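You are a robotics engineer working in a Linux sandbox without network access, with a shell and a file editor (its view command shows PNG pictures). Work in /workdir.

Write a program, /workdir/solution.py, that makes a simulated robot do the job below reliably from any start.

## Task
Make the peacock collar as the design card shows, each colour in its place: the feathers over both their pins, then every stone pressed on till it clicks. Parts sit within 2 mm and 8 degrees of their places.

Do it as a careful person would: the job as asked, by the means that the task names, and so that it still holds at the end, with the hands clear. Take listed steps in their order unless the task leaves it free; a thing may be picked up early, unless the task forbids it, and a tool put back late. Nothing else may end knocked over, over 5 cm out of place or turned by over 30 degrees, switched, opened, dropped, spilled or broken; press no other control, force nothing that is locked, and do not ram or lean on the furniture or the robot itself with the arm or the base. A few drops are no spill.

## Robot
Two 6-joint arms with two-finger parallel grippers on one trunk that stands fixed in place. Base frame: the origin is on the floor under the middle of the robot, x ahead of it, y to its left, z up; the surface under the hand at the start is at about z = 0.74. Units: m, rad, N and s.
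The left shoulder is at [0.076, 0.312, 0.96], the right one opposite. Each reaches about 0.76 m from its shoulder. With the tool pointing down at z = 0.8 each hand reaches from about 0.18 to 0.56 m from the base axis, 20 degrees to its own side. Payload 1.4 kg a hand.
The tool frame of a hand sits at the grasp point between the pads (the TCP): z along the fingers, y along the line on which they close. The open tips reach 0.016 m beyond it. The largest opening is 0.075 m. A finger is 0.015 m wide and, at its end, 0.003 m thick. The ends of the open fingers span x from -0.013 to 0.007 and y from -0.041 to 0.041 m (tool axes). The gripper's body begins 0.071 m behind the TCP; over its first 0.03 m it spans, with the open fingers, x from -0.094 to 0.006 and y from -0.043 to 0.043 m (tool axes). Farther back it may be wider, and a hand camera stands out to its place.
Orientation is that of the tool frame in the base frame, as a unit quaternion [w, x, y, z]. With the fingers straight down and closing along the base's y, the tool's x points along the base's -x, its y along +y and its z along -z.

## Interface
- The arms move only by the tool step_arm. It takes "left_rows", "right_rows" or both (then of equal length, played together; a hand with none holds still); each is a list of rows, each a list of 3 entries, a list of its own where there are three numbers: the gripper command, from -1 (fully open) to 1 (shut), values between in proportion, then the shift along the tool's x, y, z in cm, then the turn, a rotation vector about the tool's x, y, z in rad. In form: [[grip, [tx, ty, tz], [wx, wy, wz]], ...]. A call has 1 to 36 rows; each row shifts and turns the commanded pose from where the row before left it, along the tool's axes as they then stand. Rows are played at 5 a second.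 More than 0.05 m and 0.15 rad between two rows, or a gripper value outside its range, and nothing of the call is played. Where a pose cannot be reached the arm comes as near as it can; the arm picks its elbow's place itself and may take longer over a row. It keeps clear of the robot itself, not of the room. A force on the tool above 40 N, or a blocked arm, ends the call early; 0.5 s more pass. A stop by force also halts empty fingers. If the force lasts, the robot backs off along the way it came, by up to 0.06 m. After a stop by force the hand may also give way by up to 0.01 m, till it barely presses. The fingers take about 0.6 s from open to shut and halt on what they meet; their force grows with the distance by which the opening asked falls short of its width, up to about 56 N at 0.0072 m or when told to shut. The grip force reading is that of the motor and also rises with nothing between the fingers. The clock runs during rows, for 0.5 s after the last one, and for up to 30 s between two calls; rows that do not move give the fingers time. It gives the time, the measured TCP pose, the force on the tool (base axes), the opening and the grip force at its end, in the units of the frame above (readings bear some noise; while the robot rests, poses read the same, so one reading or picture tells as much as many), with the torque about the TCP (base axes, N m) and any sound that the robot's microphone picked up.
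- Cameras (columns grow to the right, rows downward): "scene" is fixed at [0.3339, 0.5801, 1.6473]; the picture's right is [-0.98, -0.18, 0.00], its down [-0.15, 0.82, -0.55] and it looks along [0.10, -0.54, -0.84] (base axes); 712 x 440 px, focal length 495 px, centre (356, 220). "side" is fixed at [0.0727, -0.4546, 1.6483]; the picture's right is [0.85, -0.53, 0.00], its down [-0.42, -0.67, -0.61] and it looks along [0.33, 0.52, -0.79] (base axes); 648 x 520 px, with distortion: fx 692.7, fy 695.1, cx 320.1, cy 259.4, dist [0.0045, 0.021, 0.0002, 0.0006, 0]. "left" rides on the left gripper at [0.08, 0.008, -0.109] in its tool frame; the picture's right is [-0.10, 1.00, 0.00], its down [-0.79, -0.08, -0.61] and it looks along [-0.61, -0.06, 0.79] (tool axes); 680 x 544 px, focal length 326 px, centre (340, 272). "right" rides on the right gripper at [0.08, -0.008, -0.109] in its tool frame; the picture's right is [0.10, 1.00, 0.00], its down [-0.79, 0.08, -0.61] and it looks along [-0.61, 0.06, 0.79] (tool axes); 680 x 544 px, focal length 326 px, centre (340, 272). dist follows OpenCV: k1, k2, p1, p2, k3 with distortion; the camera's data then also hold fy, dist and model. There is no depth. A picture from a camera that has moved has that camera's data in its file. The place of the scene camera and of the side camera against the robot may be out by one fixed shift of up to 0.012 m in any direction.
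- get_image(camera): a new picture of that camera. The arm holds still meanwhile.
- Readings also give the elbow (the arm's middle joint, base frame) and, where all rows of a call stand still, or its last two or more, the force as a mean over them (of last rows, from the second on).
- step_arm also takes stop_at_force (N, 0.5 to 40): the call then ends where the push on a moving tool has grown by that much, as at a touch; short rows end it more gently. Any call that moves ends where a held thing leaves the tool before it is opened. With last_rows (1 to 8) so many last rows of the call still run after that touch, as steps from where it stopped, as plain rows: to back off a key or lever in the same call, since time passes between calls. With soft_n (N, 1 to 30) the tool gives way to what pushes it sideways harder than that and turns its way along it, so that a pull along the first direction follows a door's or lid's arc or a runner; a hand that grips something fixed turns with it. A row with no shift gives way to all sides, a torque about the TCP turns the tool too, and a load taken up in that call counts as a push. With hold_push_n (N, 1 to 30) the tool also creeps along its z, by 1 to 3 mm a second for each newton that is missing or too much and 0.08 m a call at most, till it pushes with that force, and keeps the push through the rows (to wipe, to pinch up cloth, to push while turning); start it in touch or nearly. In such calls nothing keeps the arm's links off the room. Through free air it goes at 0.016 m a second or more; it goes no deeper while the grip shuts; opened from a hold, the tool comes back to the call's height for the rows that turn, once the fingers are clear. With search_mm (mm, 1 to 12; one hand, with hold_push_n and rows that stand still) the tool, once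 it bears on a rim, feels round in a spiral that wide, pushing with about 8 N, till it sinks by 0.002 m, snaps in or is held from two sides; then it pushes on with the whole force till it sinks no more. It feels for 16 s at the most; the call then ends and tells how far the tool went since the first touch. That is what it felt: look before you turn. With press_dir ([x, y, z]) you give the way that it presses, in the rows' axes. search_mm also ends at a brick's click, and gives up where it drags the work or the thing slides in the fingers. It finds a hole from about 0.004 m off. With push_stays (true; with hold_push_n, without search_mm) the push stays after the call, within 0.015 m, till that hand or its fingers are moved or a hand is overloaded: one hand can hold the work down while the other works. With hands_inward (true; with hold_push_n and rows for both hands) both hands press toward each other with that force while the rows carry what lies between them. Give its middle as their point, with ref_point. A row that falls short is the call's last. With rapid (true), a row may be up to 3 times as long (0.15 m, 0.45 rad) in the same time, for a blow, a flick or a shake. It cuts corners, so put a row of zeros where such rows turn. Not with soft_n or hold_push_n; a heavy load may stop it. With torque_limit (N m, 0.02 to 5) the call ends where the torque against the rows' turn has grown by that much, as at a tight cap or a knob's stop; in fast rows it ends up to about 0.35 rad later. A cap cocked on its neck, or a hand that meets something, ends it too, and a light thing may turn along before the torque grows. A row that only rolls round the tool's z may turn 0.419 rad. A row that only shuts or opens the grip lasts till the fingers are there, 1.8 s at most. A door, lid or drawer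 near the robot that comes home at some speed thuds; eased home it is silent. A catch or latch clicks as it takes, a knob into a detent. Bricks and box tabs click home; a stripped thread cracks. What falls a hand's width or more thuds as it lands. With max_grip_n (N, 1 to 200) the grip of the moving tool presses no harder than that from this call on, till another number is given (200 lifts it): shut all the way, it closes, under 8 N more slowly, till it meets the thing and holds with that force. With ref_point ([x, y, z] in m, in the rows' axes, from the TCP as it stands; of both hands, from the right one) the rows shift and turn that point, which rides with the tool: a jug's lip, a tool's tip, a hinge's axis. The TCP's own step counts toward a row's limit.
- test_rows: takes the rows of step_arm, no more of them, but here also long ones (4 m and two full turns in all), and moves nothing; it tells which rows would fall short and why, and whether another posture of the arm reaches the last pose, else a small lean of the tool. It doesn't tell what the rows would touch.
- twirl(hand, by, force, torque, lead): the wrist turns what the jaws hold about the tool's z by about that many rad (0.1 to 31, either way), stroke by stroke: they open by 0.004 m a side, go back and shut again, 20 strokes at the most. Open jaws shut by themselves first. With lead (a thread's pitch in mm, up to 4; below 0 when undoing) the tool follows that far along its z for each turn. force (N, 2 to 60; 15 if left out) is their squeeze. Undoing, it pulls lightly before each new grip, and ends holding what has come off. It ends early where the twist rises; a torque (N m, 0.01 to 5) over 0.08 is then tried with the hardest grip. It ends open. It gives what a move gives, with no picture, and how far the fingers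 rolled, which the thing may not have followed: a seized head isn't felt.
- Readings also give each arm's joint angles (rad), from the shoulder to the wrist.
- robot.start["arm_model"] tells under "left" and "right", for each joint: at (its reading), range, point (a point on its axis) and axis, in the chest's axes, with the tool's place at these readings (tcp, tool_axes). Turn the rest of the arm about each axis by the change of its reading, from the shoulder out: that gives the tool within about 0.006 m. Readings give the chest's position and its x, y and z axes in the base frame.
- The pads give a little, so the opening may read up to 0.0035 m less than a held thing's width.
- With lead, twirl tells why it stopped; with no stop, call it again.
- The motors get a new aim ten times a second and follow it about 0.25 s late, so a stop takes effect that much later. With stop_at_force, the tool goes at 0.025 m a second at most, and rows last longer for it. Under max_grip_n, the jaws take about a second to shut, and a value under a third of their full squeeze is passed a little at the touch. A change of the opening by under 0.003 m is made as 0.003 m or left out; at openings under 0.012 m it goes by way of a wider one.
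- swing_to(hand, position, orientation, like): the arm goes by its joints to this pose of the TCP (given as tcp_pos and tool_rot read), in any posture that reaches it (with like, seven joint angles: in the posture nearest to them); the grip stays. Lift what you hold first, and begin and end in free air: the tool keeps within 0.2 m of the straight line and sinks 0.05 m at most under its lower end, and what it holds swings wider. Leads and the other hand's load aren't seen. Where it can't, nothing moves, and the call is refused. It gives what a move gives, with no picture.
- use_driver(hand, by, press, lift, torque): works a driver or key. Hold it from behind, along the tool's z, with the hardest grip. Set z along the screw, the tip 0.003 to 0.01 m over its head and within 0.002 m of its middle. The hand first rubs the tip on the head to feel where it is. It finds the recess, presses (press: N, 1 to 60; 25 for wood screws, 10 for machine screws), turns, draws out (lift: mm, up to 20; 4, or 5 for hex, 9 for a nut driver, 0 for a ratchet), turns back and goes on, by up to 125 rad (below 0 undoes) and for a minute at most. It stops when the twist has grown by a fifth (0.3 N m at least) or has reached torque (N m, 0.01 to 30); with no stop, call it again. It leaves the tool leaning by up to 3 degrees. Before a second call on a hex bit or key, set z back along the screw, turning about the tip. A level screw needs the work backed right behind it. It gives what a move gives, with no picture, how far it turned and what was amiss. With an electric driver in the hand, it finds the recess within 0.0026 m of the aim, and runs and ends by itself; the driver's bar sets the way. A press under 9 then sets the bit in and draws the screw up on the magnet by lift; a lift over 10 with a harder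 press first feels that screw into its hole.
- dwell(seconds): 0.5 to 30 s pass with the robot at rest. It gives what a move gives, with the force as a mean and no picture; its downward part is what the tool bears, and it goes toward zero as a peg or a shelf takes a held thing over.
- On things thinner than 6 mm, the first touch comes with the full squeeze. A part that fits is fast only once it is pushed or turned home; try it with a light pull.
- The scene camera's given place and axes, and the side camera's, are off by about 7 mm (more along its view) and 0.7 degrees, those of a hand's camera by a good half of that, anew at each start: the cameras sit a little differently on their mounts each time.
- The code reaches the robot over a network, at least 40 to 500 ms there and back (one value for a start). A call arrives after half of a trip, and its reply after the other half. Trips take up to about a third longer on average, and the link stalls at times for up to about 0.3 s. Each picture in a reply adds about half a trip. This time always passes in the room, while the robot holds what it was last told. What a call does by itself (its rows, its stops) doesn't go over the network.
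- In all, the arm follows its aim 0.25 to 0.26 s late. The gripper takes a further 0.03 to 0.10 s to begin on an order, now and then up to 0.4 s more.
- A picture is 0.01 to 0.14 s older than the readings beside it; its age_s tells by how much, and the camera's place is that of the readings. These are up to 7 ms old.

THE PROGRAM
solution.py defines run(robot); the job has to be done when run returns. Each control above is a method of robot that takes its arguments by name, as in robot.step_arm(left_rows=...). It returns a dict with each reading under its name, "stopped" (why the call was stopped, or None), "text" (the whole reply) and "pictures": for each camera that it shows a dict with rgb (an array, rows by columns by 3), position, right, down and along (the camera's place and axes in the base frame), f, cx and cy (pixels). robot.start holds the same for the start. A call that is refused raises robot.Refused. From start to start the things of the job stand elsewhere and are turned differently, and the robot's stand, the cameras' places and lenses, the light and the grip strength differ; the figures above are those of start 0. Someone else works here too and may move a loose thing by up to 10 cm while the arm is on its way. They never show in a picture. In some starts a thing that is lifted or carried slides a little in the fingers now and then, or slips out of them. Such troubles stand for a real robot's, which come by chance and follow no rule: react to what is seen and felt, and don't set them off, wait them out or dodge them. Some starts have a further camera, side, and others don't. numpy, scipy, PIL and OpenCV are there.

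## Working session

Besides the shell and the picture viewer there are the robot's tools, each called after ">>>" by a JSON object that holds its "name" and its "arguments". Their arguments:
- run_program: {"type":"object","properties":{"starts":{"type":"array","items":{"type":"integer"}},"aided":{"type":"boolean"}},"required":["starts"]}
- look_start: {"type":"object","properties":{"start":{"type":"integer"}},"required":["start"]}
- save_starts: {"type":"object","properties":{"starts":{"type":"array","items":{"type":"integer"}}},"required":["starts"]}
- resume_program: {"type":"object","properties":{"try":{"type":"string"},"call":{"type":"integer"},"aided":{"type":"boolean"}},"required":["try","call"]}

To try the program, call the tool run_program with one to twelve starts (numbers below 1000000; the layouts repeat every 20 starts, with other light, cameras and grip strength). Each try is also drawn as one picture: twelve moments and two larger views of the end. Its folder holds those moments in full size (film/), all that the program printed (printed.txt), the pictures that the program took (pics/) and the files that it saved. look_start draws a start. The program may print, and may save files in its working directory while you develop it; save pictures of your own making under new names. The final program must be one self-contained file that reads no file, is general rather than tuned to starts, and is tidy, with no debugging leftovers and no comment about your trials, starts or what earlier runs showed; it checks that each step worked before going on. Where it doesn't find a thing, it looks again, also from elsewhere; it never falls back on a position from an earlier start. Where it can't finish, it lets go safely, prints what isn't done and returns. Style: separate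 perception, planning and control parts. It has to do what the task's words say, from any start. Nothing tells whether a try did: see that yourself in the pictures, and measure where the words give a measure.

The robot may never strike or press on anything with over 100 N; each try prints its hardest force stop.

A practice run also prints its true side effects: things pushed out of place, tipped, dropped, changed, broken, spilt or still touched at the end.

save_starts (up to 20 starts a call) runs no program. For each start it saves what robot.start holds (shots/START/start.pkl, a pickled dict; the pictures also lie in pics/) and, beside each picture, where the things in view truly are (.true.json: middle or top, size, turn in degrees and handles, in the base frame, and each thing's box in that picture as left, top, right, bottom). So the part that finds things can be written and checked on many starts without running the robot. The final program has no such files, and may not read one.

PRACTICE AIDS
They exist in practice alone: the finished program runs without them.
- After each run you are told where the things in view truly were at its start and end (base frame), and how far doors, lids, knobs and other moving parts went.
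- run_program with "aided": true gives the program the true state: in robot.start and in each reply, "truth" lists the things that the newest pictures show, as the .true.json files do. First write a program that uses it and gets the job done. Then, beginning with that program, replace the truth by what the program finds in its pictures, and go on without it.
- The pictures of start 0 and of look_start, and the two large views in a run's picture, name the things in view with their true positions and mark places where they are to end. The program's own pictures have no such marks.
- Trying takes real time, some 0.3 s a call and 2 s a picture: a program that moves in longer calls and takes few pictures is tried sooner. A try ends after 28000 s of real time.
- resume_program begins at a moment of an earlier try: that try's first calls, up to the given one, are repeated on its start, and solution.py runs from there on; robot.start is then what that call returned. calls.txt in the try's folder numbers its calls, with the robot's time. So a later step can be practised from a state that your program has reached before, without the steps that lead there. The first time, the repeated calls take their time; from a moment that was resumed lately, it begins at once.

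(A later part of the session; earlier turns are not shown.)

```bash
cd /workdir && cat src/b_see.py
```

```text
# ======================================================================================
# Perception
# ======================================================================================

COLOURS = {  # from hue, to hue, least saturation
    "orange": (4, 29, 0.62), "green": (70, 138, 0.25), "teal": (138, 205, 0.25),
    "blue": (205, 256, 0.25), "purple": (256, 320, 0.22)}
FELT_GREY, PAPER_WHITE = (1.07, 1, 0.95), (1.04, 1, 0.95)
# Mixes of red, green and blue that are higher on a thing than on what surrounds it.
CHANNELS = {"gold": (1, 0, -0.7), "bezel": (1, 0, -1), "red": (0.8, 0.2, 0),
            "dark": (-0.3, -0.5, -0.2), "orange": (1, -1.3, 0), "green": (-0.8, 1, -0.2),
            "teal": (-1, 0.6, 0.4), "blue": (-0.6, -0.4, 1), "purple": (0.3, -1, 0.7)}


class Picture:
    """A camera picture with its lens; poses named `seen` are in this camera's frame."""

    def __init__(self, shot, gains=(1, 1, 1)):
        self.rgb = shot["rgb"].astype(np.float32) * np.float32(gains)
        self.focal = shot["f"]
        self.centre = np.array([shot["cx"], shot["cy"]]) - 0.5
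        axes = nearest_rotation(np.array([shot["right"], shot["down"], shot["along"]]).T)
        self.camera = pose(shot["position"], axes)
        self.hidden = np.zeros(self.rgb.shape[:2], np.uint8)
        self._channels = {}

    def project(self, points):
        points = np.asarray(points)
        return points[..., :2] / np.maximum(points[..., 2:], 1e-3) * self.focal + self.centre

    def project_world(self, points):
        return self.project(apply(inverse(self.camera), points))

    def rays(self, pixels):
        flat = (np.asarray(pixels, float) - self.centre) / self.focal
        return np.concatenate([flat, np.ones(flat.shape[:-1] + (1,))], -1)

    def channel(self, name):
        if name not in self._channels:
            self._channels[name] = self.rgb @ np.float32(CHANNELS[name])
        return self._channels[name]

    def covered(self, polygons, margin=2):
        """The mask of hidden pixels with these outlines added."""
        mask = self.hidden.copy()
        for polygon in polygons:
            corners = [np.clip(polygon, -5000, 5000).round().astype(np.int32)]
            cv2.fillPoly(mask, corners, 1)
            cv2.polylines(mask, corners, True, 1, 2 * margin + 1)
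        return mask

    def shows(self, pixels, mask=None, border=5):
        mask = self.hidden if mask is None else mask
        height, width = mask.shape
        u, v = np.moveaxis(np.clip(pixels, -1, 5000).round().astype(int), -1, 0)
        inside = (u >= border) & (u < width - border) & (v >= border) & (v < height - border)
        return inside & (mask[np.clip(v, 0, height - 1), np.clip(u, 0, width - 1)] == 0)

    def colour_at(self, pixels, mask=None):
        """The median colour of those of these pixels that are in sight."""
        pixels = pixels[self.shows(pixels, mask)].round().astype(int)
        return np.median(self.rgb[pixels[:, 1], pixels[:, 0]], 0) if len(pixels) > 2 else None

    def board_colour(self, collar):
        """The colour of the grey felt inside the collar's band."""
        spots = np.concatenate([spokes(np.arange(12) * np.pi / 6) * r * MM for r in (12, 24, 36)])
        return self.colour_at(self.project(apply(collar, spots)))

    def top_view(self, middle, half_size, height, step):
        """The level plane at this height as seen from above: colours, validity, points."""
        x, y = (np.arange(-h, h, step) + m for m, h in zip(middle, half_size))
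        points = np.stack(np.broadcast_arrays(x[None], y[:, None], height), -1)
        pixels = self.project_world(points).astype(np.float32)
        colours = cv2.remap(self.rgb, pixels[..., 0], pixels[..., 1], cv2.INTER_LINEAR)
        return colours, self.shows(pixels, border=1), points


def hue_and_saturation(rgb):
    hsv = cv2.cvtColor(np.float32(rgb).reshape(-1, 1, 3), cv2.COLOR_RGB2HSV).reshape(np.shape(rgb))
    return hsv[..., 0], hsv[..., 1]


def colour_masks(rgb, chroma=10):
    """For each colour of the kit, where the picture has it."""
    hue, saturation = hue_and_saturation(rgb)
    lit = np.ptp(rgb, axis=-1) > chroma
    return {name: lit & (hue >= low) & (hue < high) & (saturation > least)
            for name, (low, high, least) in COLOURS.items()}


def colour_name(rgb):
    if rgb is None:
        return None
    return next((name for name, mask in colour_masks(rgb[None], 3).items() if mask[0]), None)


def balance(colour, true_colour):
    """Gains for red, green and blue that take a colour cast out."""
    gains = np.divide(true_colour, np.maximum(colour, 1))
    return gains / gains.mean()


# ---- fitting a known shape to the edges in a picture -----------------------------------

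# How far an edge is sought in each round of a fit, in pixels.
NARROW_REACHES = (5, 4, 3, 2, 1.5)
REACHES = (9, 7) + NARROW_REACHES
WIDE_REACHES = (16, 13, 11) + REACHES


@dataclass
class Marks:
    """Points on a thing's contour, with the directions across and along it."""
    points: np.ndarray
    outward: np.ndarray
    along: np.ndarray
    channel: str
    line: bool = False      # a thin bright line rather than an edge
    either_way: bool = False  # what lies beyond the edge may be brighter too
    sigma: float = 0.3      # pixels
    contrast: float = 1.5
    mask: np.ndarray = None  # what hides these marks, if it is more than the gripper


@dataclass
class Fit:
    seen: np.ndarray
    share: float            # of the marks in sight, those that lie on an edge
    count: int
    information: np.ndarray


def find_edges(picture, seen, marks, reach):
    """Searches across each mark; gives the found pixels, the normals, which are in sight and
    which were found."""
    pixels = picture.project(apply(seen, marks.points))
    along = unit(picture.project(apply(seen, marks.points + 1e-4 * marks.along)) - pixels)
    outward = picture.project(apply(seen, marks.points + 1e-4 * marks.outward)) - pixels
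    normals = along[:, ::-1] * (1, -1)
    normals *= np.where((normals * outward).sum(1) < 0, -1, 1)[:, None]
    steps = np.arange(-reach - 2.5, reach + 2.6, 0.25)
    samples = (pixels[:, None, None] + steps[:, None, None] * normals[:, None, None]
               + np.array([-0.8, 0, 0.8])[:, None] * along[:, None, None])
    profile = map_coordinates(picture.channel(marks.channel), [samples[..., 1], samples[..., 0]],
                              order=1, mode="nearest").mean(2)
    if marks.line:
        response = gaussian_filter1d(profile, 3, axis=1) - gaussian_filter1d(profile, 6, axis=1)
    else:
        response = -4 * gaussian_filter1d(profile, 2.5, axis=1, order=1)
    response, steps = (abs(response) if marks.either_way else response)[:, 10:-10], steps[10:-10]
    peaks = np.zeros_like(response)
    peaks[:, 1:-1] = response[:, 1:-1] * (
        (response[:, 1:-1] >= response[:, :-2]) & (response[:, 1:-1] > response[:, 2:]))
    best = np.clip((peaks * (1 - 0.5 * (steps / reach) ** 2)).argmax(1), 1, len(steps) - 2)
    rows = np.arange(len(best))
    before, top, after = (response[rows, best + k] for k in (-1, 0, 1))
    offset = steps[best] + 0.125 * (before - after) / np.minimum(before - 2 * top + after, -1e-6)
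    found = pixels + np.clip(offset, -reach, reach)[:, None] * normals
    in_sight = picture.shows(pixels, marks.mask)
    return (found, normals, in_sight,
            in_sight & picture.shows(found, marks.mask) & (peaks[rows, best] > marks.contrast))


def pixel_slopes(picture, points):
    """How the pixels of these points (camera frame) move with the points."""
    slopes = np.zeros((len(points), 2, 3))
    slopes[:, 0, 0] = slopes[:, 1, 1] = 1
    slopes[:, :, 2] = -points[:, :2] / points[:, 2:]
    return slopes * (picture.focal / points[:, 2])[:, None, None]


def fit_shape(picture, guess, shape, spread, reaches):
    """Fits a pose to the picture. `shape(eye)` gives the marks seen from a point in the thing's
    frame; `spread` is how far the pose may lie from the guess (shift and turn, own axes)."""
    seen = guess
    stiffness = np.diag(1 / np.square(spread))
    for reach in reaches:
        groups = shape(inverse(seen)[:3, 3])
        found, normals, in_sight, good = (np.concatenate(part) for part in zip(
            *(find_edges(picture, seen, marks, reach) for marks in groups)))
        points = np.concatenate([marks.points for marks in groups])[good]
        sigma = np.concatenate([np.full(len(marks.points), marks.sigma) for marks in groups])[good]
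        found, normals = found[good], normals[good]
        for _ in range(4):
            in_camera = apply(seen, points)
            misses = ((found - picture.project(in_camera)) * normals).sum(1)
            pull = np.einsum("ni,nij->nj", normals, pixel_slopes(picture, in_camera)) @ seen[:3, :3]
            slopes = np.hstack([pull, np.cross(points, pull)])
            weights = 1 / (np.maximum(1.5 * sigma, reach / 4) ** 2 + misses ** 2)
            information = slopes.T @ (weights[:, None] * slopes)
            step = np.linalg.solve(
                information + stiffness, slopes.T @ (weights * misses)
                + stiffness @ difference(inverse(seen) @ guess, np.eye(4)))
            seen = seen @ pose(step[:3], step[3:])
    close = abs(misses) < 0.5 + sigma
    return Fit(seen, close.sum() / max(in_sight.sum(), 1), int(close.sum()), information)


def ring_marks(radius, height, angles, channel, inward=False, middle=(0, 0, 0), **more):
    out = spokes(angles)
    return Marks(out * radius + height * UP + middle, -out if inward else out, np.cross(UP, out),
                 channel, **more)


# ---- the fingers -----------------------------------------------------------------------

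def finger_edges(width, side):
    """A finger's inner and outer contour as the hand camera sees them, from the tip on."""
    return (np.c_[FINGER_EDGE[:, 0], np.full(len(FINGER_EDGE), side * width / 2), FINGER_EDGE[:, 1]],
            np.c_[np.full(len(FINGER_BACK), FINGER_FRONT), side * (width / 2 + FINGER_BACK[:, 0]),
                  FINGER_BACK[:, 1]])


def gripper_outlines(picture, mount, width):
    """What the gripper hides of the picture; `mount` is the camera in the tool frame."""
    shapes = [np.array([(7, -300, -57), (7, 300, -57), (7, 300, -130), (7, -300, -130)]) * MM]
    for side in (-1, 1):
        inner, outer = finger_edges(width, side)
        shapes.append(np.r_[inner[::-1], [(FINGER_FRONT, side * width / 2, FINGER_END)], outer])
    return [picture.project(apply(inverse(mount), shape)) for shape in shapes]


def measure_mount(picture, tool, width):
    """The camera's true pose in the tool frame, from the fingers' contours; None if unclear."""
    given = inverse(tool) @ picture.camera
    points, outward, along = [], [], []
    for side in (-1, 1):
        inner, outer = finger_edges(width, side)
        corner = np.array([FINGER_FRONT, side * width / 2, FINGER_END])
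        lines = [(np.r_[[corner], inner[:-1]], (0, -side, 0)), (outer[:-1], (0, side, 0)),
                 ((corner, outer[0]), (1, 0, 0))]
        for line, out in lines:
            for (a, b), part in itertools.product(zip(line, line[1:]), (0.2, 0.4, 0.6, 0.8)):
                points.append(a + part * (b - a) - given[:3, 3])
                outward.append(out)
                along.append(unit(b - a))
    marks = [Marks(np.array(points), np.array(outward), np.array(along), "dark")]
    fit = fit_shape(picture, pose(turn=given[:3, :3].T), lambda _eye: marks,
                    np.r_[[4 * MM] * 3, [0.3 * DEG] * 3], (16, 14, 12, 10, 8, 6, 5, 4, 3, 2, 2))
    return pose(given[:3, 3]) @ inverse(fit.seen) if fit.share > 0.85 else None


# ---- feathers and stones ---------------------------------------------------------------

@dataclass(frozen=True)
class Kind:
    name: str               # "feather" or "stone"
    colour: str
    large: bool = False

    @property
    def is_feather(self):
        return self.name == "feather"

    @property
    def width(self):
        return 2 * (FEATHER_EDGES[self.large][:, 1].max() if self.is_feather else STONE_RADIUS)

    def __str__(self):
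        return f"{'large ' * self.large}{self.colour} {self.name}"


def body_points(kind):
    """Points whose convex hull is the part."""
    if kind.is_feather:
        edge = np.c_[FEATHER_EDGES[kind.large], np.zeros(len(FEATHER_EDGES[kind.large]))]
        edge = np.r_[edge, edge * (1, -1, 1)]
        return np.r_[edge, edge + FEATHER_HEIGHT * UP]
    ring = spokes(np.arange(16) * np.pi / 8) * STONE_RADIUS
    return np.r_[ring, ring + BEZEL_HEIGHT * UP, 0.5 * ring + STONE_HEIGHT * UP]


def outline(picture, kind, seen):
    return cv2.convexHull(np.float32(picture.project(apply(seen, body_points(kind)))))[:, 0]


def feather_marks(kind):
    angles = np.arange(8, 353, 6) * DEG
    middle, along, across = EYE_OVALS[kind.large]
    oval = spokes(angles) * (along, across, 0) + (middle, 0, FEATHER_HEIGHT)
    out = unit(spokes(angles) * (across, along, 0))
    x = np.r_[np.arange(14, 30.5, 1), 38, 39, 40] * MM
    quill = np.c_[x, 0 * x, 0 * x + FEATHER_HEIGHT]
    hole = np.r_[np.arange(25, 160, 22), np.arange(-25, -160, -22)] * DEG
    return [Marks(oval, out, np.cross(UP, out), "red", line=True, sigma=0.2),
            Marks(quill, 0 * quill + (0, 1, 0), 0 * quill + (1, 0, 0), "red", line=True, sigma=0.2),
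            ring_marks(HOLE_RADIUS, FEATHER_HEIGHT, hole, "dark", middle=(HOLE_SPACING, 0, 0),
                       sigma=0.4)]


def stone_marks(colour, eye):
    facing = np.arctan2(eye[1], eye[0])
    across = spokes(facing + np.pi / 2)
    gem = np.array([GEM_RADIUS, GEM_RADIUS, STONE_HEIGHT - BEZEL_HEIGHT])
    sight = unit((eye - BEZEL_HEIGHT * UP) / gem)
    away = np.cross(across, sight)
    away *= np.sign(away[2])
    angles = np.linspace(-80, 80, 17)[:, None] * DEG
    horizon = np.cos(angles) * away + np.sin(angles) * across
    near_side = facing + np.linspace(-82, 82, 21) * DEG
    groups = [ring_marks(GEM_RADIUS, BEZEL_HEIGHT, near_side, colour, contrast=1),
              Marks(horizon * gem + BEZEL_HEIGHT * UP, unit(horizon / gem),
                    unit(np.cross(sight, horizon) * gem), colour, contrast=1, sigma=0.45)]
    if np.hypot(eye[0], eye[1]) > 0.35 * eye[2]:
        groups.append(ring_marks(STONE_RADIUS, BEZEL_FOOT, near_side, "bezel", contrast=1,
                                 either_way=True))
    return groups


def has_colours(picture, kind, seen, mask=None):
    """Whether a part's face has its colour at this pose, and a stone its gold bezel."""
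    def colour(points):
        return picture.colour_at(picture.project(apply(seen, points)), mask)

    ring = spokes(np.arange(12) * np.pi / 6) * MM
    if kind.is_feather:
        shaft = [(x * MM, y * MM, 0) for x in (16, 19, 22, 25, 28) for y in (-3.5, 3.5)]
        face = np.r_[5.5 * ring, 7 * ring, shaft] + FEATHER_HEIGHT * UP
        return colour_name(colour(face)) == kind.colour
    x, y, _ = inverse(seen)[:3, 3]
    wall = spokes(np.arctan2(y, x) + np.linspace(-50, 50, 7) * DEG) * STONE_RADIUS
    bezel = colour(np.concatenate([wall + height * MM * UP for height in (2.5, 4, 5.5)]))
    gem = colour(np.r_[2.5 * ring, 4.5 * ring] + (STONE_HEIGHT - MM) * UP)
    return colour_name(gem) == kind.colour and (
        bezel is None or 12 < hue_and_saturation(bezel)[0] < 75)


def fit_part(picture, kind, guess, spread, reaches=REACHES, mask=None):
    """Fits a part's shape near a guess; None if it is not there."""
    def shape(eye):
        groups = feather_marks(kind) if kind.is_feather else stone_marks(kind.colour, eye)
        return [replace(marks, mask=mask) for marks in groups]

    if not kind.is_feather:
        spread = np.r_[spread[:5], 1e-5]  # round, so its turn is left alone
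    fit = fit_shape(picture, guess, shape, spread, reaches)
    least_share, least_count = (0.75, 35) if kind.is_feather else (0.55, 16)
    return fit if fit.share > least_share and fit.count >= least_count else None


def lying_spread(height, tilt=0.7 * DEG):
    return np.array([10 * MM, 10 * MM, height, tilt, tilt, 20 * DEG])


def fit_lying(picture, kind, guess, height=4 * MM):
    """Fits a part that lies near this world pose: as guessed, or else leaning on something."""
    guess = inverse(picture.camera) @ guess
    fit = fit_part(picture, kind, guess, lying_spread(height))
    if fit is None or fit.share < (0.93 if kind.is_feather else 0.72):
        leaning = fit_part(picture, kind, guess, lying_spread(8 * MM, 12 * DEG), WIDE_REACHES)
        if leaning and leaning.share > max(0.82, fit.share + 0.04 if fit else 0):
            return leaning
    return fit if fit and fit.share > 0.72 else None


def guess_parts(picture, middle, half_size):
    """Coloured patches that have the size of a part, as (kind, world pose) guesses."""
    step = 0.75 * MM
    colours, valid, points = picture.top_view(middle, half_size, REST_Z + FEATHER_HEIGHT, step)
    for colour, mask in colour_masks(cv2.GaussianBlur(colours, (0, 0), 0.8)).items():
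        mask = np.uint8(mask & valid)
        if colour == "orange":
            mask = cv2.morphologyEx(mask, cv2.MORPH_OPEN, np.ones((5, 5), np.uint8))
        mask = cv2.morphologyEx(mask, cv2.MORPH_CLOSE, np.ones((5, 5), np.uint8))
        count, labels, stats, _ = cv2.connectedComponentsWithStats(mask)
        for label in range(1, count):
            area = stats[label, cv2.CC_STAT_AREA] * (step / MM) ** 2
            if not 50 < area < 3200:
                continue
            patch = points[labels == label]
            centre = patch.mean(0)
            if area < 420:
                sight = centre - picture.camera[:3, 3]
                foot = centre + sight * (2.5 * MM / sight[2]) - 8.5 * MM * UP
                yield Kind("stone", colour), level_pose(foot, 0)
            elif area > 600:
                axis = np.linalg.eigh(np.cov(patch[:, :2].T))[1][:, 1]
                large = bool(area > 1500 and np.ptp(patch[:, :2] @ axis) > 73 * MM)
                for sign in (1, -1):
                    direction = np.r_[sign * axis, 0]
                    eye = centre - (1.5 if large else 6) * MM * direction - FEATHER_HEIGHT * UP
                    yield (Kind("feather", colour, large),
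                           level_pose(eye, np.arctan2(direction[1], direction[0])))


def find_parts(picture, middle, half_size):
    """The parts that lie in this part of the table, as (kind, fit), the clearest first."""
    found = [(kind, fit) for kind, guess in guess_parts(picture, middle, half_size)
             if (fit := fit_lying(picture, kind, guess)) and has_colours(picture, kind, fit.seen)
             and tilt_of(picture.camera @ fit.seen) < 30 * DEG]
    parts = []
    for kind, fit in sorted(found, key=lambda part: -part[1].share):
        if all(np.linalg.norm(fit.seen[:3, 3] - other.seen[:3, 3]) > 16 * MM for _, other in parts):
            parts.append((kind, fit))
    return parts


def fit_held(picture, kind, guess):
    """Fits a part between the fingers, where it may have slid or swung about their line. In
    their shadow a stone's size is too unclear to tell how deep it sits."""
    if kind.is_feather:
        spreads = [(2, 1, 0.6, 2, 1.5, 3), (5, 1, 4, 2, 10, 3)]
    else:
        spreads = [(2, 0.2, 0.3, 0.3, 1, 0), (5, 0.2, 0.3, 0.3, 3, 0)]
    steady, slid = (fit_part(picture, kind, guess, np.repeat((MM, DEG), 3) * spread, reaches)
                    for spread, reaches in zip(spreads, (NARROW_REACHES, WIDE_REACHES)))
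    note("  held", *[f and (float(round(f.share, 2)), f.count, rel(guess, f.seen)) for f in (steady, slid)])  # dev
    if steady and slid:
        return slid if slid.share > steady.share + (-0.02 if kind.is_feather else 0.1) else steady
    return steady or slid


def at_height(camera, where, height):
    """This pose moved along the camera's line of sight to a known height."""
    sight = where[:3, 3] - camera[:3, 3]
    return shifted(where, sight * (height - where[2, 3]) / sight[2])


# ---- the collar ------------------------------------------------------------------------

def ray_half_width(radius):
    return 4.92 * MM + (radius - 80 * MM) * 0.0543


def collar_marks(eye):
    inner = np.arange(33, 328, 3) * DEG
    inner = inner[(spokes(inner) @ eye) > BAND_INNER - 0.1 * eye[2]]  # not behind the neck form
    gaps = (RAY_ANGLES[1:] + RAY_ANGLES[:-1])[:, None] / 2 + np.linspace(-5, 5, 5) * DEG
    outer = np.r_[gaps.ravel(), np.arange(33, 84, 3) * DEG, np.arange(-33, -84, -3) * DEG]
    points, outward = [], []
    for out in spokes(RAY_ANGLES):
        across = np.cross(UP, out)
        for radius, side in itertools.product(np.arange(77, 113, 2.5) * MM, (-1, 1)):
            points.append(radius * out + side * ray_half_width(radius) * across)
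            outward.append(side * across - 0.0543 * out)
        points += [RAY_END * out + k * MM * across for k in (-1, 0, 1)]
        outward += [out] * 3
    return [ring_marks(BAND_INNER, 0, inner, "gold", inward=True),
            ring_marks(BAND_OUTER, 0, outer, "gold"),
            Marks(np.array(points), np.array(outward), np.cross(UP, outward), "gold")]


def fit_collar(picture, guess, seated, rough=False):
    """Fits the collar with the parts that sit on it, given as (kind, pose on the collar)."""
    def fit_from(start, spread, reaches):
        outlines = [(kind, outline(picture, kind, start @ place)) for kind, place in seated]
        under_parts = picture.covered([line for _, line in outlines], margin=3)
        under_stones = picture.covered([line for kind, line in outlines if not kind.is_feather])
        feathers = [Marks(apply(place, marks.points[::2]), marks.outward[::2] @ place[:3, :3].T,
                          marks.along[::2] @ place[:3, :3].T, marks.channel, line=True, sigma=0.8,
                          mask=under_stones)
                    for kind, place in seated if kind.is_feather for marks in feather_marks(kind)[:2]]
        return fit_shape(picture, start, lambda eye: feathers + [
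            replace(marks, mask=under_parts) for marks in collar_marks(eye)], spread, reaches)

    if rough:
        guess = fit_from(guess, np.r_[[20 * MM] * 3, [5 * DEG] * 3], (12, 10, 8, 6, 5, 4)).seen
    guess = fit_from(guess, np.r_[[5 * MM] * 3, [DEG] * 3], (8, 6, 4)).seen
    fit = fit_from(guess, np.r_[[5 * MM] * 3, [DEG] * 3], (3, 2, 2))
    return fit if fit.share > 0.78 and fit.count > 60 else None


def collar_pattern(step, yaw, seated):
    """A top view of the collar: positive on it, negative beside it, summing to nothing."""
    axis = np.arange(-75, 76) * step
    x, y = np.meshgrid(axis, axis)
    radius, angle = np.hypot(x, y), np.arctan2(y, x) - yaw
    beside = abs(wrap(angle[..., None] - RAY_ANGLES)).min(-1) * radius
    on = (radius > BAND_INNER) & (radius < BAND_OUTER) & (abs(wrap(angle)) > 15 * DEG)
    on = np.uint8(on | (radius > BAND_INNER) & (radius < RAY_END) & (beside < ray_half_width(radius)))
    for kind, place in seated:
        corners = apply(pose(turn=(0, 0, yaw)) @ place, body_points(kind))[:, :2] / step + 75
        cv2.fillConvexPoly(on, cv2.convexHull(np.int32(corners.round())), 1)
    near = cv2.dilate(on, np.ones((7, 7), np.uint8)) - on
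    return np.float32(on / on.sum() - near / near.sum())


def search_collar(picture, middle, half_size, seated):
    """Looks for the collar anywhere in this part of the table; gives a fit or None."""
    step = 2 * MM
    colours, valid, points = picture.top_view(middle, np.add(half_size, 75 * step), COLLAR_Z, step)
    vivid = np.maximum(colours @ np.float32(CHANNELS["gold"]), np.ptp(colours, axis=-1))
    vivid = np.float32(np.where(valid, np.clip(vivid, 0, 100), 50))
    scores, guesses = [], []
    for yaw in np.arange(-42, 43, 3) * DEG:
        _, score, _, (u, v) = cv2.minMaxLoc(
            cv2.matchTemplate(vivid, collar_pattern(step, yaw, seated), cv2.TM_CCORR))
        scores.append(score)
        guesses.append(level_pose(points[v + 75, u + 75], yaw))
    fits = [fit_collar(picture, inverse(picture.camera) @ guess, seated, rough=True)
            for k, guess in enumerate(guesses) if scores[k] >= max(8, *scores[max(k - 2, 0):k + 3])]
    fits = [fit for fit in fits if fit and fit.share > 0.85 and fit.count > 150]
    return max(fits, key=lambda fit: fit.count, default=None)


# ---- the design card -------------------------------------------------------------------

def printed_patches(picture):
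    """The feathers and stones of the card's drawing, as pixels, the largest first."""
    def cleaned(mask, how):
        return cv2.morphologyEx(np.uint8(mask), how, np.ones((5, 5), np.uint8))

    brightness = picture.rgb.min(-1)
    white = np.percentile(brightness[picture.hidden == 0], 97)
    picture.rgb *= balance(np.median(picture.rgb[brightness > 0.9 * white], 0), PAPER_WHITE)
    hue, saturation = hue_and_saturation(picture.rgb)
    masks = colour_masks(picture.rgb, 0.15 * white)
    yellow = (hue > 32) & (hue < 65) & (saturation > 0.25) & (picture.rgb[..., 0] > 0.6 * white)
    coloured = np.any(list(masks.values()), 0)
    _, labels = cv2.connectedComponents(cleaned(coloured | yellow, cv2.MORPH_CLOSE))
    votes = np.bincount(labels[coloured & ~masks["orange"]], minlength=2)  # wood is orange too
    drawing = binary_fill_holes(labels == 1 + votes[1:].argmax())
    band = cv2.dilate(cleaned(yellow, cv2.MORPH_OPEN), None) > 0
    count, labels = cv2.connectedComponents(cleaned(drawing & ~band, cv2.MORPH_OPEN))
    patches = [np.argwhere(labels == k)[:, ::-1] for k in range(1, count)
               if coloured[labels == k].mean() > 0.3]
    return sorted(patches, key=len, reverse=True)


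def read_design(picture):
    """The kinds that the card shows on the rays (feathers, then stones) and on the band, each in
    the order of the collar's angles; None if the drawing is not clear in this picture."""
    patches = printed_patches(picture)[:len(RAY_ANGLES) + len(BAND_STUD_ANGLES)]
    if len(patches) < 11 or not all(picture.shows(patch, border=2).all() for patch in patches):
        return None
    middles = np.array([patch.mean(0) for patch in patches])
    turn = np.arctan2(*(middles - middles.mean(0))[:, ::-1].T)
    opening = np.arctan2(*(middles[9:].mean(0) - middles.mean(0))[::-1])
    order = np.argsort((opening - turn) % (2 * np.pi))
    band = spokes(BAND_STUD_ANGLES) * BAND_STUD_RADIUS
    layout = np.r_[band[:1], spokes(RAY_ANGLES) * (STUD_RADIUS - 5 * MM), band[1:]]
    to_picture, _ = cv2.findHomography(layout[:, :2].copy(), middles[order])

    def pixels(points):
        return cv2.perspectiveTransform(points[None, :, :2].copy(), to_picture)[0]

    if to_picture is None or np.linalg.norm(pixels(layout) - middles[order], axis=1).max() > 8:
        return None
    spot = spokes(np.arange(8) * np.pi / 4) * 2.5 * MM
    sizes = [len(patches[k]) / cv2.contourArea(np.float32(pixels(spot + middle)))
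             for k, middle in zip(order[1:-1], layout[1:-1])]
    design = [Kind("feather", colour_name(picture.colour_at(pixels(spot + 88 * MM * out))),
                   large=bool(size > 1.22 * np.median(sizes)))
              for out, size in zip(spokes(RAY_ANGLES), sizes)]
    note("card sizes", np.array(sizes) / np.median(sizes) * 100)  # dev
    design += [Kind("stone", colour_name(picture.colour_at(pixels(spot + stud))))
               for stud in np.r_[spokes(RAY_ANGLES) * STUD_RADIUS, band]]
    return design if all(kind.colour for kind in design) else None
```

```bash
cd /workdir && sed -n 116,275p runs/019_start28/notes.txt | cut -c1-220
```

```text
[75]    -> True
[76]   move right dq [-2.3  5.5 -4.6  2.3 -3.9 -0.2] dx [ 0.5 -0.4 -0.1] lag [  2.8  13.4   7.6 -10.2   9.7   6.1] F 0.8
[76] == left purple feather on ray 1 try 1 from [456.1 200.7 754.5]
[77]   move left dq [ 1.6 -1.8 -1.3  3.3  2.   2.8] dx [-0.1 -0.4  1. ] lag [  3.   11.2  10.8 -12.9   9.6   5.7] F 0.9
[78]     green feather 1.0 92 [445.2  97.8 752.    0.2  -0.   -3.9]
[78]     green feather 1.0 92 [448.9 148.8 752.5   0.2   0.1  -4.1]
[78]     teal feather 1.0 92 [456.6 253.4 753.6   0.3   0.1  -4.2]
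[78]     blue stone 1.0 36 [358.7 108.3 753.4   0.1   0.7  -0.2]
[78]     purple feather 1.0 92 [452.8 202.7 753.1   0.2  -0.   -4.2]
[78]     green stone 0.96 24 [362.4 158.  754.3   0.3  -0.   -0.2]
[79]   move left dq [ 1.3 -3.4  1.7 -0.1  0.4 -4.4] dx [-0.  -0.3  1. ] lag [  2.8  11.5  11.  -13.3   9.4   5.4] F 1.4
[80]   before grip 1.0 92 [-0.7  1.2  0.5] [ 0.7 -1.4  0.5  0.1 -0.1 -0.2]
[82]   width 0.0255 54.1 [ 0.9  0.  -0.5  0.   0.   0. ] pitch 0.1 elbow 1.567
[84]   move left dq [-1.9 -3.4  7.4 -3.7 -1.3 -3. ] dx [-0.1  1.1 -0.2] lag [  2.6  11.9  10.8 -13.3   9.3   6. ] F 1.9
[85]   held (1.0, 92, array([ 0.1, -0.1,  0.2,  0.1, -0. , -1.3])) (1.0, 92, array([ 0.1, -0.1,  0.2,  0.2,  0. , -1.3]))
[85]   collar 0.95 93 [ 0.6  0.1  1.2 -0.   0.1  0.3]
[86]   move left dq [  1.  -18.1 -14.9  26.2   1.1   1.5] dx [ 1.1 -1.5 11.5] lag [  2.9  12.3   9.8 -12.8   9.5   6.3] F 6.2
[87]   held (1.0, 92, array([ 0., -0., -0., -0., -0.,  0.])) (1.0, 92, array([ 0., -0., -0., -0., -0.,  0.]))
[87]   collar 0.98 101 [ 0.5 -0.7  0.3 -0.1 -0.2  0. ]
[87]   PART-SLOT [ 0.9  0.8 10.   0.1 -0.1  0. ] lead [0. 0.]
[88]   move left dq [ -1.2 -17.2 -17.5  42.1  -0.7  -1.4] dx [-0.6  1.2 11.9] lag [  2.9  12.3   9.8 -12.8   9.5   6.3] F 9.7
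[89]   held (1.0, 92, array([ 0. ,  0. , -0. ,  0. , -0.2,  0. ])) (1.0, 92, array([ 0.1,  0. , -0. ,  0. , -0.3,  0. ]))
[89]   collar 0.96 88 [-0.3 -0.4  0.3 -0.1 -0.2  0.1]
[89]   PART-SLOT [-2.  -0.5 10.3 -0.5  0.1 -0.1] lead [-0.5 -0.4]
[90]   move left dq [  1.  -14.6  -3.6  12.9  -0.5  -0.7] dx [ 0.2 -0.9  7.3] lag [  2.9  12.3   9.8 -12.8   9.5   6.3] F 0.8
[91]   held (1.0, 92, array([-0. , -0. ,  0. , -0.1, -0. ,  0. ])) (1.0, 92, array([-0. , -0. ,  0. , -0.1,  0. ,  0. ]))
[91]   collar 0.95 87 [ 0.  -0.4  0.6 -0.1 -0.2  0.1]
[91]   PART-SLOT [ 0.7  0.1  5.4 -0.1 -0.1 -0.2] lead [ 0.2 -0.3]
[92]   move left dq [  0.7 -24.7  -4.4  20.2  -1.7  -0.5] dx [ 0.3 -1.1 11.9] lag [  2.9  12.3   9.8 -12.8   9.5   6.3] F 5.9
[93]   held (1.0, 92, array([-0. ,  0. ,  0.1, -0. , -0. , -0. ])) (1.0, 92, array([-0. ,  0. ,  0.1, -0. ,  0. , -0. ]))
[93]   collar 0.97 103 [-1.4 -0.2  0.   0.1 -0.2  0.9]
[93]   PART-SLOT [ 1.1  3.3 10.4  0.  -0.5 -1.1] lead [ 0.  -0.3]
[94]   move left dq [  0.8 -21.9 -11.3  23.9   6.7   0.9] dx [ 1.8 -0.8 12.4] lag [  2.9  12.3   9.8 -12.8   9.5   6.3] F 9.1
[95]   held (1.0, 92, array([ 0.,  0.,  0.,  0., -0.,  0.])) (1.0, 92, array([ 0.,  0.,  0.,  0., -0.,  0.]))
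[95]   collar 0.94 96 [-0.9 -0.3  0.4 -0.2 -0.2  1. ]
[95]   PART-SLOT [ 0.4  3.9 10.9  0.4  0.1 -1. ] lead [-0.2 -0.9]
[96]   move left dq [  1.9 -21.6 -10.9  27.9  -0.2  -2. ] dx [ 0.  -1.2 12.1] lag [  2.9  12.3   9.8 -12.8   9.5   6.3] F 6.3
[97]   held (1.0, 92, array([ 0. , -0. ,  0. , -0. , -0.1, -0. ])) (1.0, 92, array([ 0. , -0. ,  0. , -0. , -0.1, -0. ]))
[97]   collar 0.95 96 [-1.5  0.   0.3 -0.1 -0.2  1. ]
[97]   PART-SLOT [ 1.   1.7 10.5 -0.1 -0.2 -1.2] lead [-0.3 -1.7]
[98]   move left dq [ -1.8 -22.5 -10.3  31.9   3.4   3.1] dx [ 0.6  1.2 12.5] lag [  2.9  12.3   9.8 -12.8   9.5   6.3] F 5.4
[99]   held (1.0, 92, array([ 0. , -0. ,  0. , -0.1, -0.2,  0.1])) (1.0, 92, array([ 0. , -0. ,  0. , -0.1, -0.2,  0.1]))
[99]   collar 0.95 88 [-1.4 -0.3  0.7 -0.2 -0.2  1. ]
[99]   PART-SLOT [-2.   1.8 10.7 -0.1  0.1 -0.6] lead [-0.5 -2.1]
[100]   move left dq [ -3.3 -24.5  -6.8  21.7  -0.1  -2.2] dx [ 2.1  0.1 12.4] lag [  2.9  12.3   9.8 -12.8   9.5   6.3] F 6.4
[101]   held (1.0, 92, array([ 0. , -0. ,  0. , -0. , -0.1, -0. ])) (1.0, 92, array([ 0. , -0. ,  0. , -0. , -0.1, -0. ]))
[101]   collar 0.97 99 [-0.8  0.   0.6 -0.1 -0.2  1. ]
[101]   PART-SLOT [-0.   2.5 10.4  0.1 -0.4 -0.9] lead [-0.1 -2.4]
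[102]   move left dq [ -2.7 -20.2 -14.8  25.5   0.   -3.6] dx [ 2.6 -0.7 12.3] lag [  2.9  12.3   9.8 -12.8   9.5   6.3] F 7.3
[103]   held (1.0, 92, array([-0. , -0. ,  0. , -0.1, -0. , -0. ])) (1.0, 92, array([-0. , -0. ,  0.1, -0.1, -0. , -0. ]))
[103]   collar 0.95 98 [-0.9 -0.1  0.6 -0.1 -0.2  1. ]
[103]   PART-SLOT [ 0.7  2.7 10.5  0.1 -0.2 -1.1] lead [-0.1 -2.9]
[104]   move left dq [ -5.6 -17.8 -17.7  35.6  -0.8  -2.5] dx [ 2.   1.5 12.1] lag [  2.9  12.3   9.8 -12.8   9.5   6.3] F 9.2
[105]   held (1.0, 92, array([ 0.1,  0. , -0. ,  0. , -0.2,  0. ])) (1.0, 92, array([ 0.1,  0. , -0.1,  0. , -0.3,  0. ]))
[105]   collar 0.93 86 [-1.1 -0.2  0.2 -0.2 -0.2  0.9]
[105]   PART-SLOT [-1.8  1.5 10.6 -0.2 -0.1 -0.8] lead [-0.2 -3.5]
[106]   move left dq [  1.5 -23.7  -6.4  17.6   4.4   0.8] dx [ 1.5 -1.4 12. ] lag [  2.9  12.3   9.8 -12.8   9.5   6.3] F 5.1
[107]   held (1.0, 92, array([ 0. ,  0. ,  0. ,  0.1, -0. ,  0. ])) (1.0, 92, array([ 0. ,  0. ,  0. ,  0.1, -0.1,  0. ]))
[107]   collar 0.96 95 [-1.5 -0.2  0.3 -0.1 -0.1  1. ]
[107]   PART-SLOT [ 1.5  1.2 10.4  0.6 -0.3 -1. ] lead [ 0.2 -3.8]
[108]   move left dq [  1.7 -18.8 -13.2  22.9   4.8  -1. ] dx [ 1.7 -1.5 11.4] lag [  2.9  12.3   9.8 -12.8   9.5   6.3] F 6.4
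[109]   held (1.0, 92, array([-0.,  0.,  0., -0.,  0.,  0.])) (1.0, 92, array([-0.,  0.,  0., -0.,  0.,  0.]))
[109]   collar 0.96 94 [-1.3 -0.3  0.4 -0.1 -0.2  0.8]
[109]   PART-SLOT [ 1.1  0.7  9.7  0.3 -0.  -1. ] lead [-0.1 -4. ]
[110]   move left dq [ -3.2 -20.1 -13.5  41.1  -1.2  -5.8] dx [-0.2  2.2 12.3] lag [  2.9  12.3   9.8 -12.8   9.5   6.3] F 8.3
[111]   held (1.0, 92, array([ 0. ,  0. ,  0. ,  0.1, -0.2, -0. ])) (1.0, 92, array([ 0. ,  0. ,  0. ,  0.1, -0.2, -0. ]))
[111]   collar 0.95 81 [-1.   0.1  0.5 -0.  -0.2  0.9]
[111]   PART-SLOT [-2.5 -1.6 10.3 -0.5  0.1 -1.1] lead [-0.4 -4.1]
[112]   move left dq [ -1.  -22.8  -9.9  22.4   3.5   0.3] dx [ 2.1 -0.6 12.4] lag [  2.9  12.3   9.8 -12.8   9.5   6.3] F 6.1
[113]   held (1.0, 92, array([-0. , -0. ,  0.1, -0.1,  0. , -0. ])) (1.0, 92, array([-0.1, -0. ,  0.1, -0.1,  0. , -0. ]))
[113]   collar 0.96 93 [-1.6 -0.2  0.6 -0.2 -0.1  0.9]
[113]   PART-SLOT [ 0.5  1.8 10.7  0.4 -0.1 -0.9] lead [ 0.1 -3.8]
[114]   move left dq [ 1.7 -5.7  4.6  0.1  1.2  2.6] dx [-0.8 -0.4  1.3] lag [  2.9  12.3   9.8 -12.8   9.5   6.3] F 1.2
[117]    -> False
[117] == left orange stone on ray 1 try 1 from [366.9 201.2 753.8]
[118]   move left dq [ 1.4  1.2 -1.3 -1.2  0.  -1. ] dx [ 0.4 -0.6 -0.2] lag [  2.9  12.3   9.8 -12.8   9.5   6.3] F 1.2
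[119]     orange stone 1.0 38 [311.  206.1 758.4   0.    0.    0.1]
[119]     green feather 1.0 69 [450.2 147.1 753.3   0.1   0.   -4.3]
[119]     teal feather 1.0 87 [458.  251.9 754.3   0.2   0.   -4.3]
[119]     blue stone 1.0 59 [359.5 106.2 753.2   0.3   0.2   0.1]
[119]     blue stone 0.98 58 [304.4 111.7 754.7   0.2   0.1   0.1]
[119]     orange stone 0.95 56 [365.6 201.3 755.7  -0.1  -0.5   0.1]
[119]     green stone 0.9 53 [364.  155.3 752.1   0.7   0.4   0.1]
[120]   move left dq [-1.  -5.1  4.1 -3.5  2.7 -0.6] dx [0.3 0.7 0.8] lag [  2.7  12.1  10.  -12.7   9.5   6.5] F 1.9
[121]   before grip 0.98 58 [0.2 0.7 0.3] [ 0.3  0.1  0.4 -0.  -1.  -0. ]
[123]   width 0.015 53.9 [ 0.3  0.  -0.4  0.   0.   0. ] pitch 0.1 elbow 2.021
[125]   move left dq [ 1.7 -4.6  3.5 -5.9  2.  -3. ] dx [ 0.6 -0.9  1.1] lag [  2.8  12.8   9.5 -12.2   9.2   6.5] F 1.0
[126]   held (0.89, 33, array([-0.4, -0.3,  0. ,  0. , -0.4,  0. ])) (0.89, 33, array([-0.3, -0.2,  0. ,  0. , -0.7,  0. ]))
[126]   collar 0.98 363 [-2.1 -0.  -0.1 -0.1  0.   0.9]
[127]   move left dq [ -2.5 -11.4  -4.6   6.2   1.5  -1.9] dx [ 2.4 -0.2  6.1] lag [  2.6  13.4   9.  -11.5   8.9   6.9] F 4.6
[128]   held (0.84, 32, array([-0.2, -0.1, -0.1,  0. , -0.9,  0. ])) (0.84, 32, array([-0.1, -0.1, -0.1,  0. , -1.6, -0. ]))
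[128]   collar 0.97 341 [ 0.1  0.  -0.3 -0.  -0.   0.2]
[128]   PART-SLOT [ 2.6  1.8  4.9  0.1 -1.  -0.2] lead [0. 0.]
[129]   move left dq [-0.5 -1.2 -9.   7.4 -1.1 -1.9] dx [ 1.  -0.8  2.6] lag [  2.6  13.4   9.  -11.5   8.9   6.9] F 5.3
[130]   held (0.84, 31, array([-0.2,  0. , -0.1,  0.1, -0.7,  0. ])) (0.84, 31, array([-0.1, -0. , -0.1,  0.1, -1.3,  0. ]))
[130]   collar 0.95 312 [-0.  -0.6 -0.5 -0.   0.1  0.1]
[130]   PART-SLOT [-0.2 -0.   1.6  0.  -0.  -0.2] lead [-1.3 -0.9]
[134]   move left dq [ 3.2  4.4  6.9 -3.7 -0.7  2.1] dx [-2.  -0.4 -3.6] lag [  2.6  13.4   9.  -11.5   8.9   6.9] F 0.8
[135]   collar 0.97 319 [ 0.8  0.4 -0.4  0.1 -0.   0.3]
[135]   sits? orange stone on ray 1 (np.float64(0.92), 54, array([-0. , -0.5,  1.7, -0.4,  0.2,  0. ]))
[136]   move left dq [ -2.3 -10.7   7.8  -2.9   2.5   0.9] dx [1.  1.1 2.9] lag [  2.2  12.8   8.2 -11.    9.    6.7] F 3.3
[138]   press 12 [1.1, 0.0, 10.9] [ 0.  2.  3. -3.  2.  0.] [-0.2  0.6 -1.6]
[139]   press 18 [0.9, -0.7, 17.8] [ 2.  4.  9. -7.  5.  0.] [-1.4  1.2 -3.8]
[140]   press 24 [0.0, 0.6, 21.5] [ 0.  5. 10. -9.  7. -2.] [-0.5  2.2 -4.5]
[141]   HEARD snap
[141] STOP stopped in row 3 (left hand): the force on the tool passed its limit at 91 N (the readings are from after the stop); the commanded pose is now the measured one time_s: 214.8
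left_tcp_pos: [0.3999, 0.0052, 0.7748]
left_to  [[1.0, 0.0, 0.0001], [0.0, 1.0, 0.0], [-0.0001, 0.0, 1.0]]
head pan, tilt: [-0.206, 1.073]
heard: snap
stops so far: 1, the hardest at 91 N
stopped in row 3 (left hand): the force on the tool passed its limit at 91 N (the readings are from after the stop); the commanded pose is now the measured one
[142] INTERRUPTED stopped in row 3 (left hand): the force on the tool passed its limit at 91 N (the readings are from after the stop); the commanded pose is now the measured one
[144]   move left dq [-1.5  2.4 10.7 -8.  -4.1 -0.1] dx [-1.   0.8 -3.6] lag [  2.2  12.8   8.2 -11.    9.    6.7] F 1.0
[145]   collar 0.96 193 [-0.5 -1.7 -0.2 -0.1  0.   1.3]
[145]     green feather 1.0 92 [448.5  97.1 754.7   0.1  -0.   -4.5]
[145]     green feather 1.0 92 [452.6 148.  754.7   0.1  -0.1  -4.7]
[145]     blue stone 1.0 59 [361.8 106.4 755.9  -0.2   0.2   1.2]
[145]     purple feather 1.0 92 [457.2 201.2 755.    0.1  -0.   -4.5]
[145]     green stone 0.95 56 [365.6 155.5 756.4  -0.5   0.7   1.2]
[145]     orange stone 0.92 54 [395.6  -4.8 766.    0.2  -0.3   1.2]
[145]    -> False
[146]   move left dq [-7.6  2.1  4.9 -6.6 -2.5 -7.7] dx [-1.   1.4 -1.7] lag [  2.4  12.5   7.2 -10.    9.5   6.7] F 1.0
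[146] == right purple feather on ray 9 try 1 from [ 435.9 -373.6  753.6]
[147]   move right dq [  2.9 -21.6  -3.7   6.9  -6.7  -4.5] dx [3.3 1.5 8.6] lag [  3.1  12.7   8.2 -10.5  10.2   6.2] F 0.5
[148]     green feather 1.0 92 [ 443.2 -478.3  754.5   -0.3    0.1    5.4]
[148]     green feather 1.0 92 [ 438.4 -427.3  754.7   -0.2    0.2    5.2]
[148]     teal feather 1.0 92 [ 429.3 -322.7  754.1   -0.2    0.     5.1]
[148]     purple feather 1.0 92 [ 433.9 -373.6  754.1   -0.1   -0.1    5.2]
[149]   move right dq [  3.9 -22.5   1.8   0.5  -3.1  -0.4] dx [3.6 1.4 7.7] lag [  2.7  13.7   8.6 -11.3  11.    6.7] F 0.6
[150]   before grip 1.0 92 [3.2 1.5 7.2] [ 0.6 -0.5  0.6 -0.2 -0.1 -0.1]
[151]   move right dq [  1.6 -21.5   1.7   6.2  -5.    0.6] dx [2.  1.1 7.5] lag [  2.2  14.7   8.4 -11.4  11.4   6.8] F 1.1
[152]   before grip 1.0 92 [2.6 0.8 7.7] [-0.6  0.1 -0.2 -0.   0.2  0. ]
[153]   move right dq [  1.2 -19.7  -1.3   7.4  -4.1   0.9] dx [2.5 0.7 7.4] lag [  2.2  14.7   8.4 -11.4  11.4   6.8] F 0.9
[154]   before grip 1.0 92 [2.8 0.4 7.5] [-0.3  0.1 -0.1  0.   0.  -0. ]
[155]   move right dq [  1.4 -19.5  -0.2   7.3  -3.6  -1.4] dx [2.1 0.7 7.1] lag [  2.2  14.7   8.4 -11.4  11.4   6.8] F 1.3
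[156]   before grip 1.0 92 [1.9 0.8 7. ] [ 0.2 -0.3  0.1  0.  -0.   0. ]
[157]   move right dq [  2.  -22.3   2.3   7.4  -3.3  -0.7] dx [1.6 1.  7.7] lag [  2.2  14.7   8.4 -11.4  11.4   6.8] F 0.6
[158]   before grip 1.0 92 [1.6 0.8 7.5] [ 0.1  0.   0.2 -0.  -0.   0.1]
[159]   move right dq [ -0.4 -19.6  -3.8  10.4  -3.5   0.5] dx [2.5 0.  7.9] lag [  2.2  14.7   8.4 -11.4  11.4   6.8] F 0.2
[160]   before grip 1.0 92 [2.5 0.2 7.8] [ 0.  -0.5  0.1 -0.   0.1 -0.1]
[161]    -> False
[162]   move right dq [ -6.5  -3.4 -14.3  14.3 -10.5 -10.7] dx [ 0.2 -0.5  4.3] lag [  2.2  14.7   8.4 -11.4  11.4   6.8] F 0.2
[162] == left orange stone on ray 9 try 1 from [395.6  -4.8 766. ]
[163]   move left dq [-0.7 -0.4 -2.4  0.1  1.6  1. ] dx [ 1.  -0.2  0.8] lag [ 3.4 12.3  6.6 -9.2  9.8  7.6] F 0.6
[164]     green feather 0.98 90 [449.   95.8 754.    0.   -0.2  -3.7]
[164]     orange stone 0.9 53 [397.   -7.3 764.7  -1.   -0.6   0.2]
[165]   move left dq [-1.9 -2.6  3.1 -1.9 -3.5  0.1] dx [-0.1  0.4  0.5] lag [ 3.5 12.3  6.9 -9.2  9.6  7.5] F 1.0
[166]   before grip 0.86 51 [-3.4  0.5  1.3] [ 3.3 -0.3 -0.7  0.  -0.5  0. ]
[167]   move left dq [ 2.3 -0.5 -1.7 -0.8  2.5 -0.3] dx [ 0.3 -1.   0.8] lag [ 3.7 12.6  6.5 -9.  10.1  7.5] F 1.0
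[168]   before grip 0.88 52 [2.3 0.4 0.1] [-1.5 -1.   0.6  0.2  0.2  0. ]
[169]   move left dq [-0.7 -0.8 -0.7 -0.8 -0.4 -0.5] dx [ 0.6 -0.2  0.6] lag [ 3.7 12.6  6.5 -9.  10.1  7.5] F 1.3
[170]   before grip 0.81 48 [ 1.  -0.6  0.3] [-0.5  1.   0.3  0.4  0.1  0. ]
[172]   width 0.015 54.0 [-1.1  0.  -0.3  0.   0.   0. ] pitch 0.65 elbow 2.058
[174]   move left dq [ 1.5 -7.6  6.6  1.2  1.4 -3.1] dx [-0.9  0.4  2.1] lag [ 3.7 12.6  6.5 -9.  10.1  7.5] F 1.3
[175]   held (0.76, 35, array([ 0.9, -0. , -0.2, -0. , -1.1, -0. ])) (0.8, 36, array([ 1.1, -0. , -0.2, -0. , -2.2, -0. ]))
[175]   no collar
[175]   no collar
[176]   move left dq [-2.4  4.6  5.7  7.9 -0.3 -1.8] dx [-1.6  3.  -3.5] lag [  3.5 -15.5   5.7  -9.1   9.9   7.9] F 1.8
[178]   move left dq [ 1.2  2.5 -3.5 11.7  3.5  2.2] dx [-1.4  1.3  0. ] lag [  3.8 -16.7   4.9 -10.1   9.9   8.1] F 1.4
```

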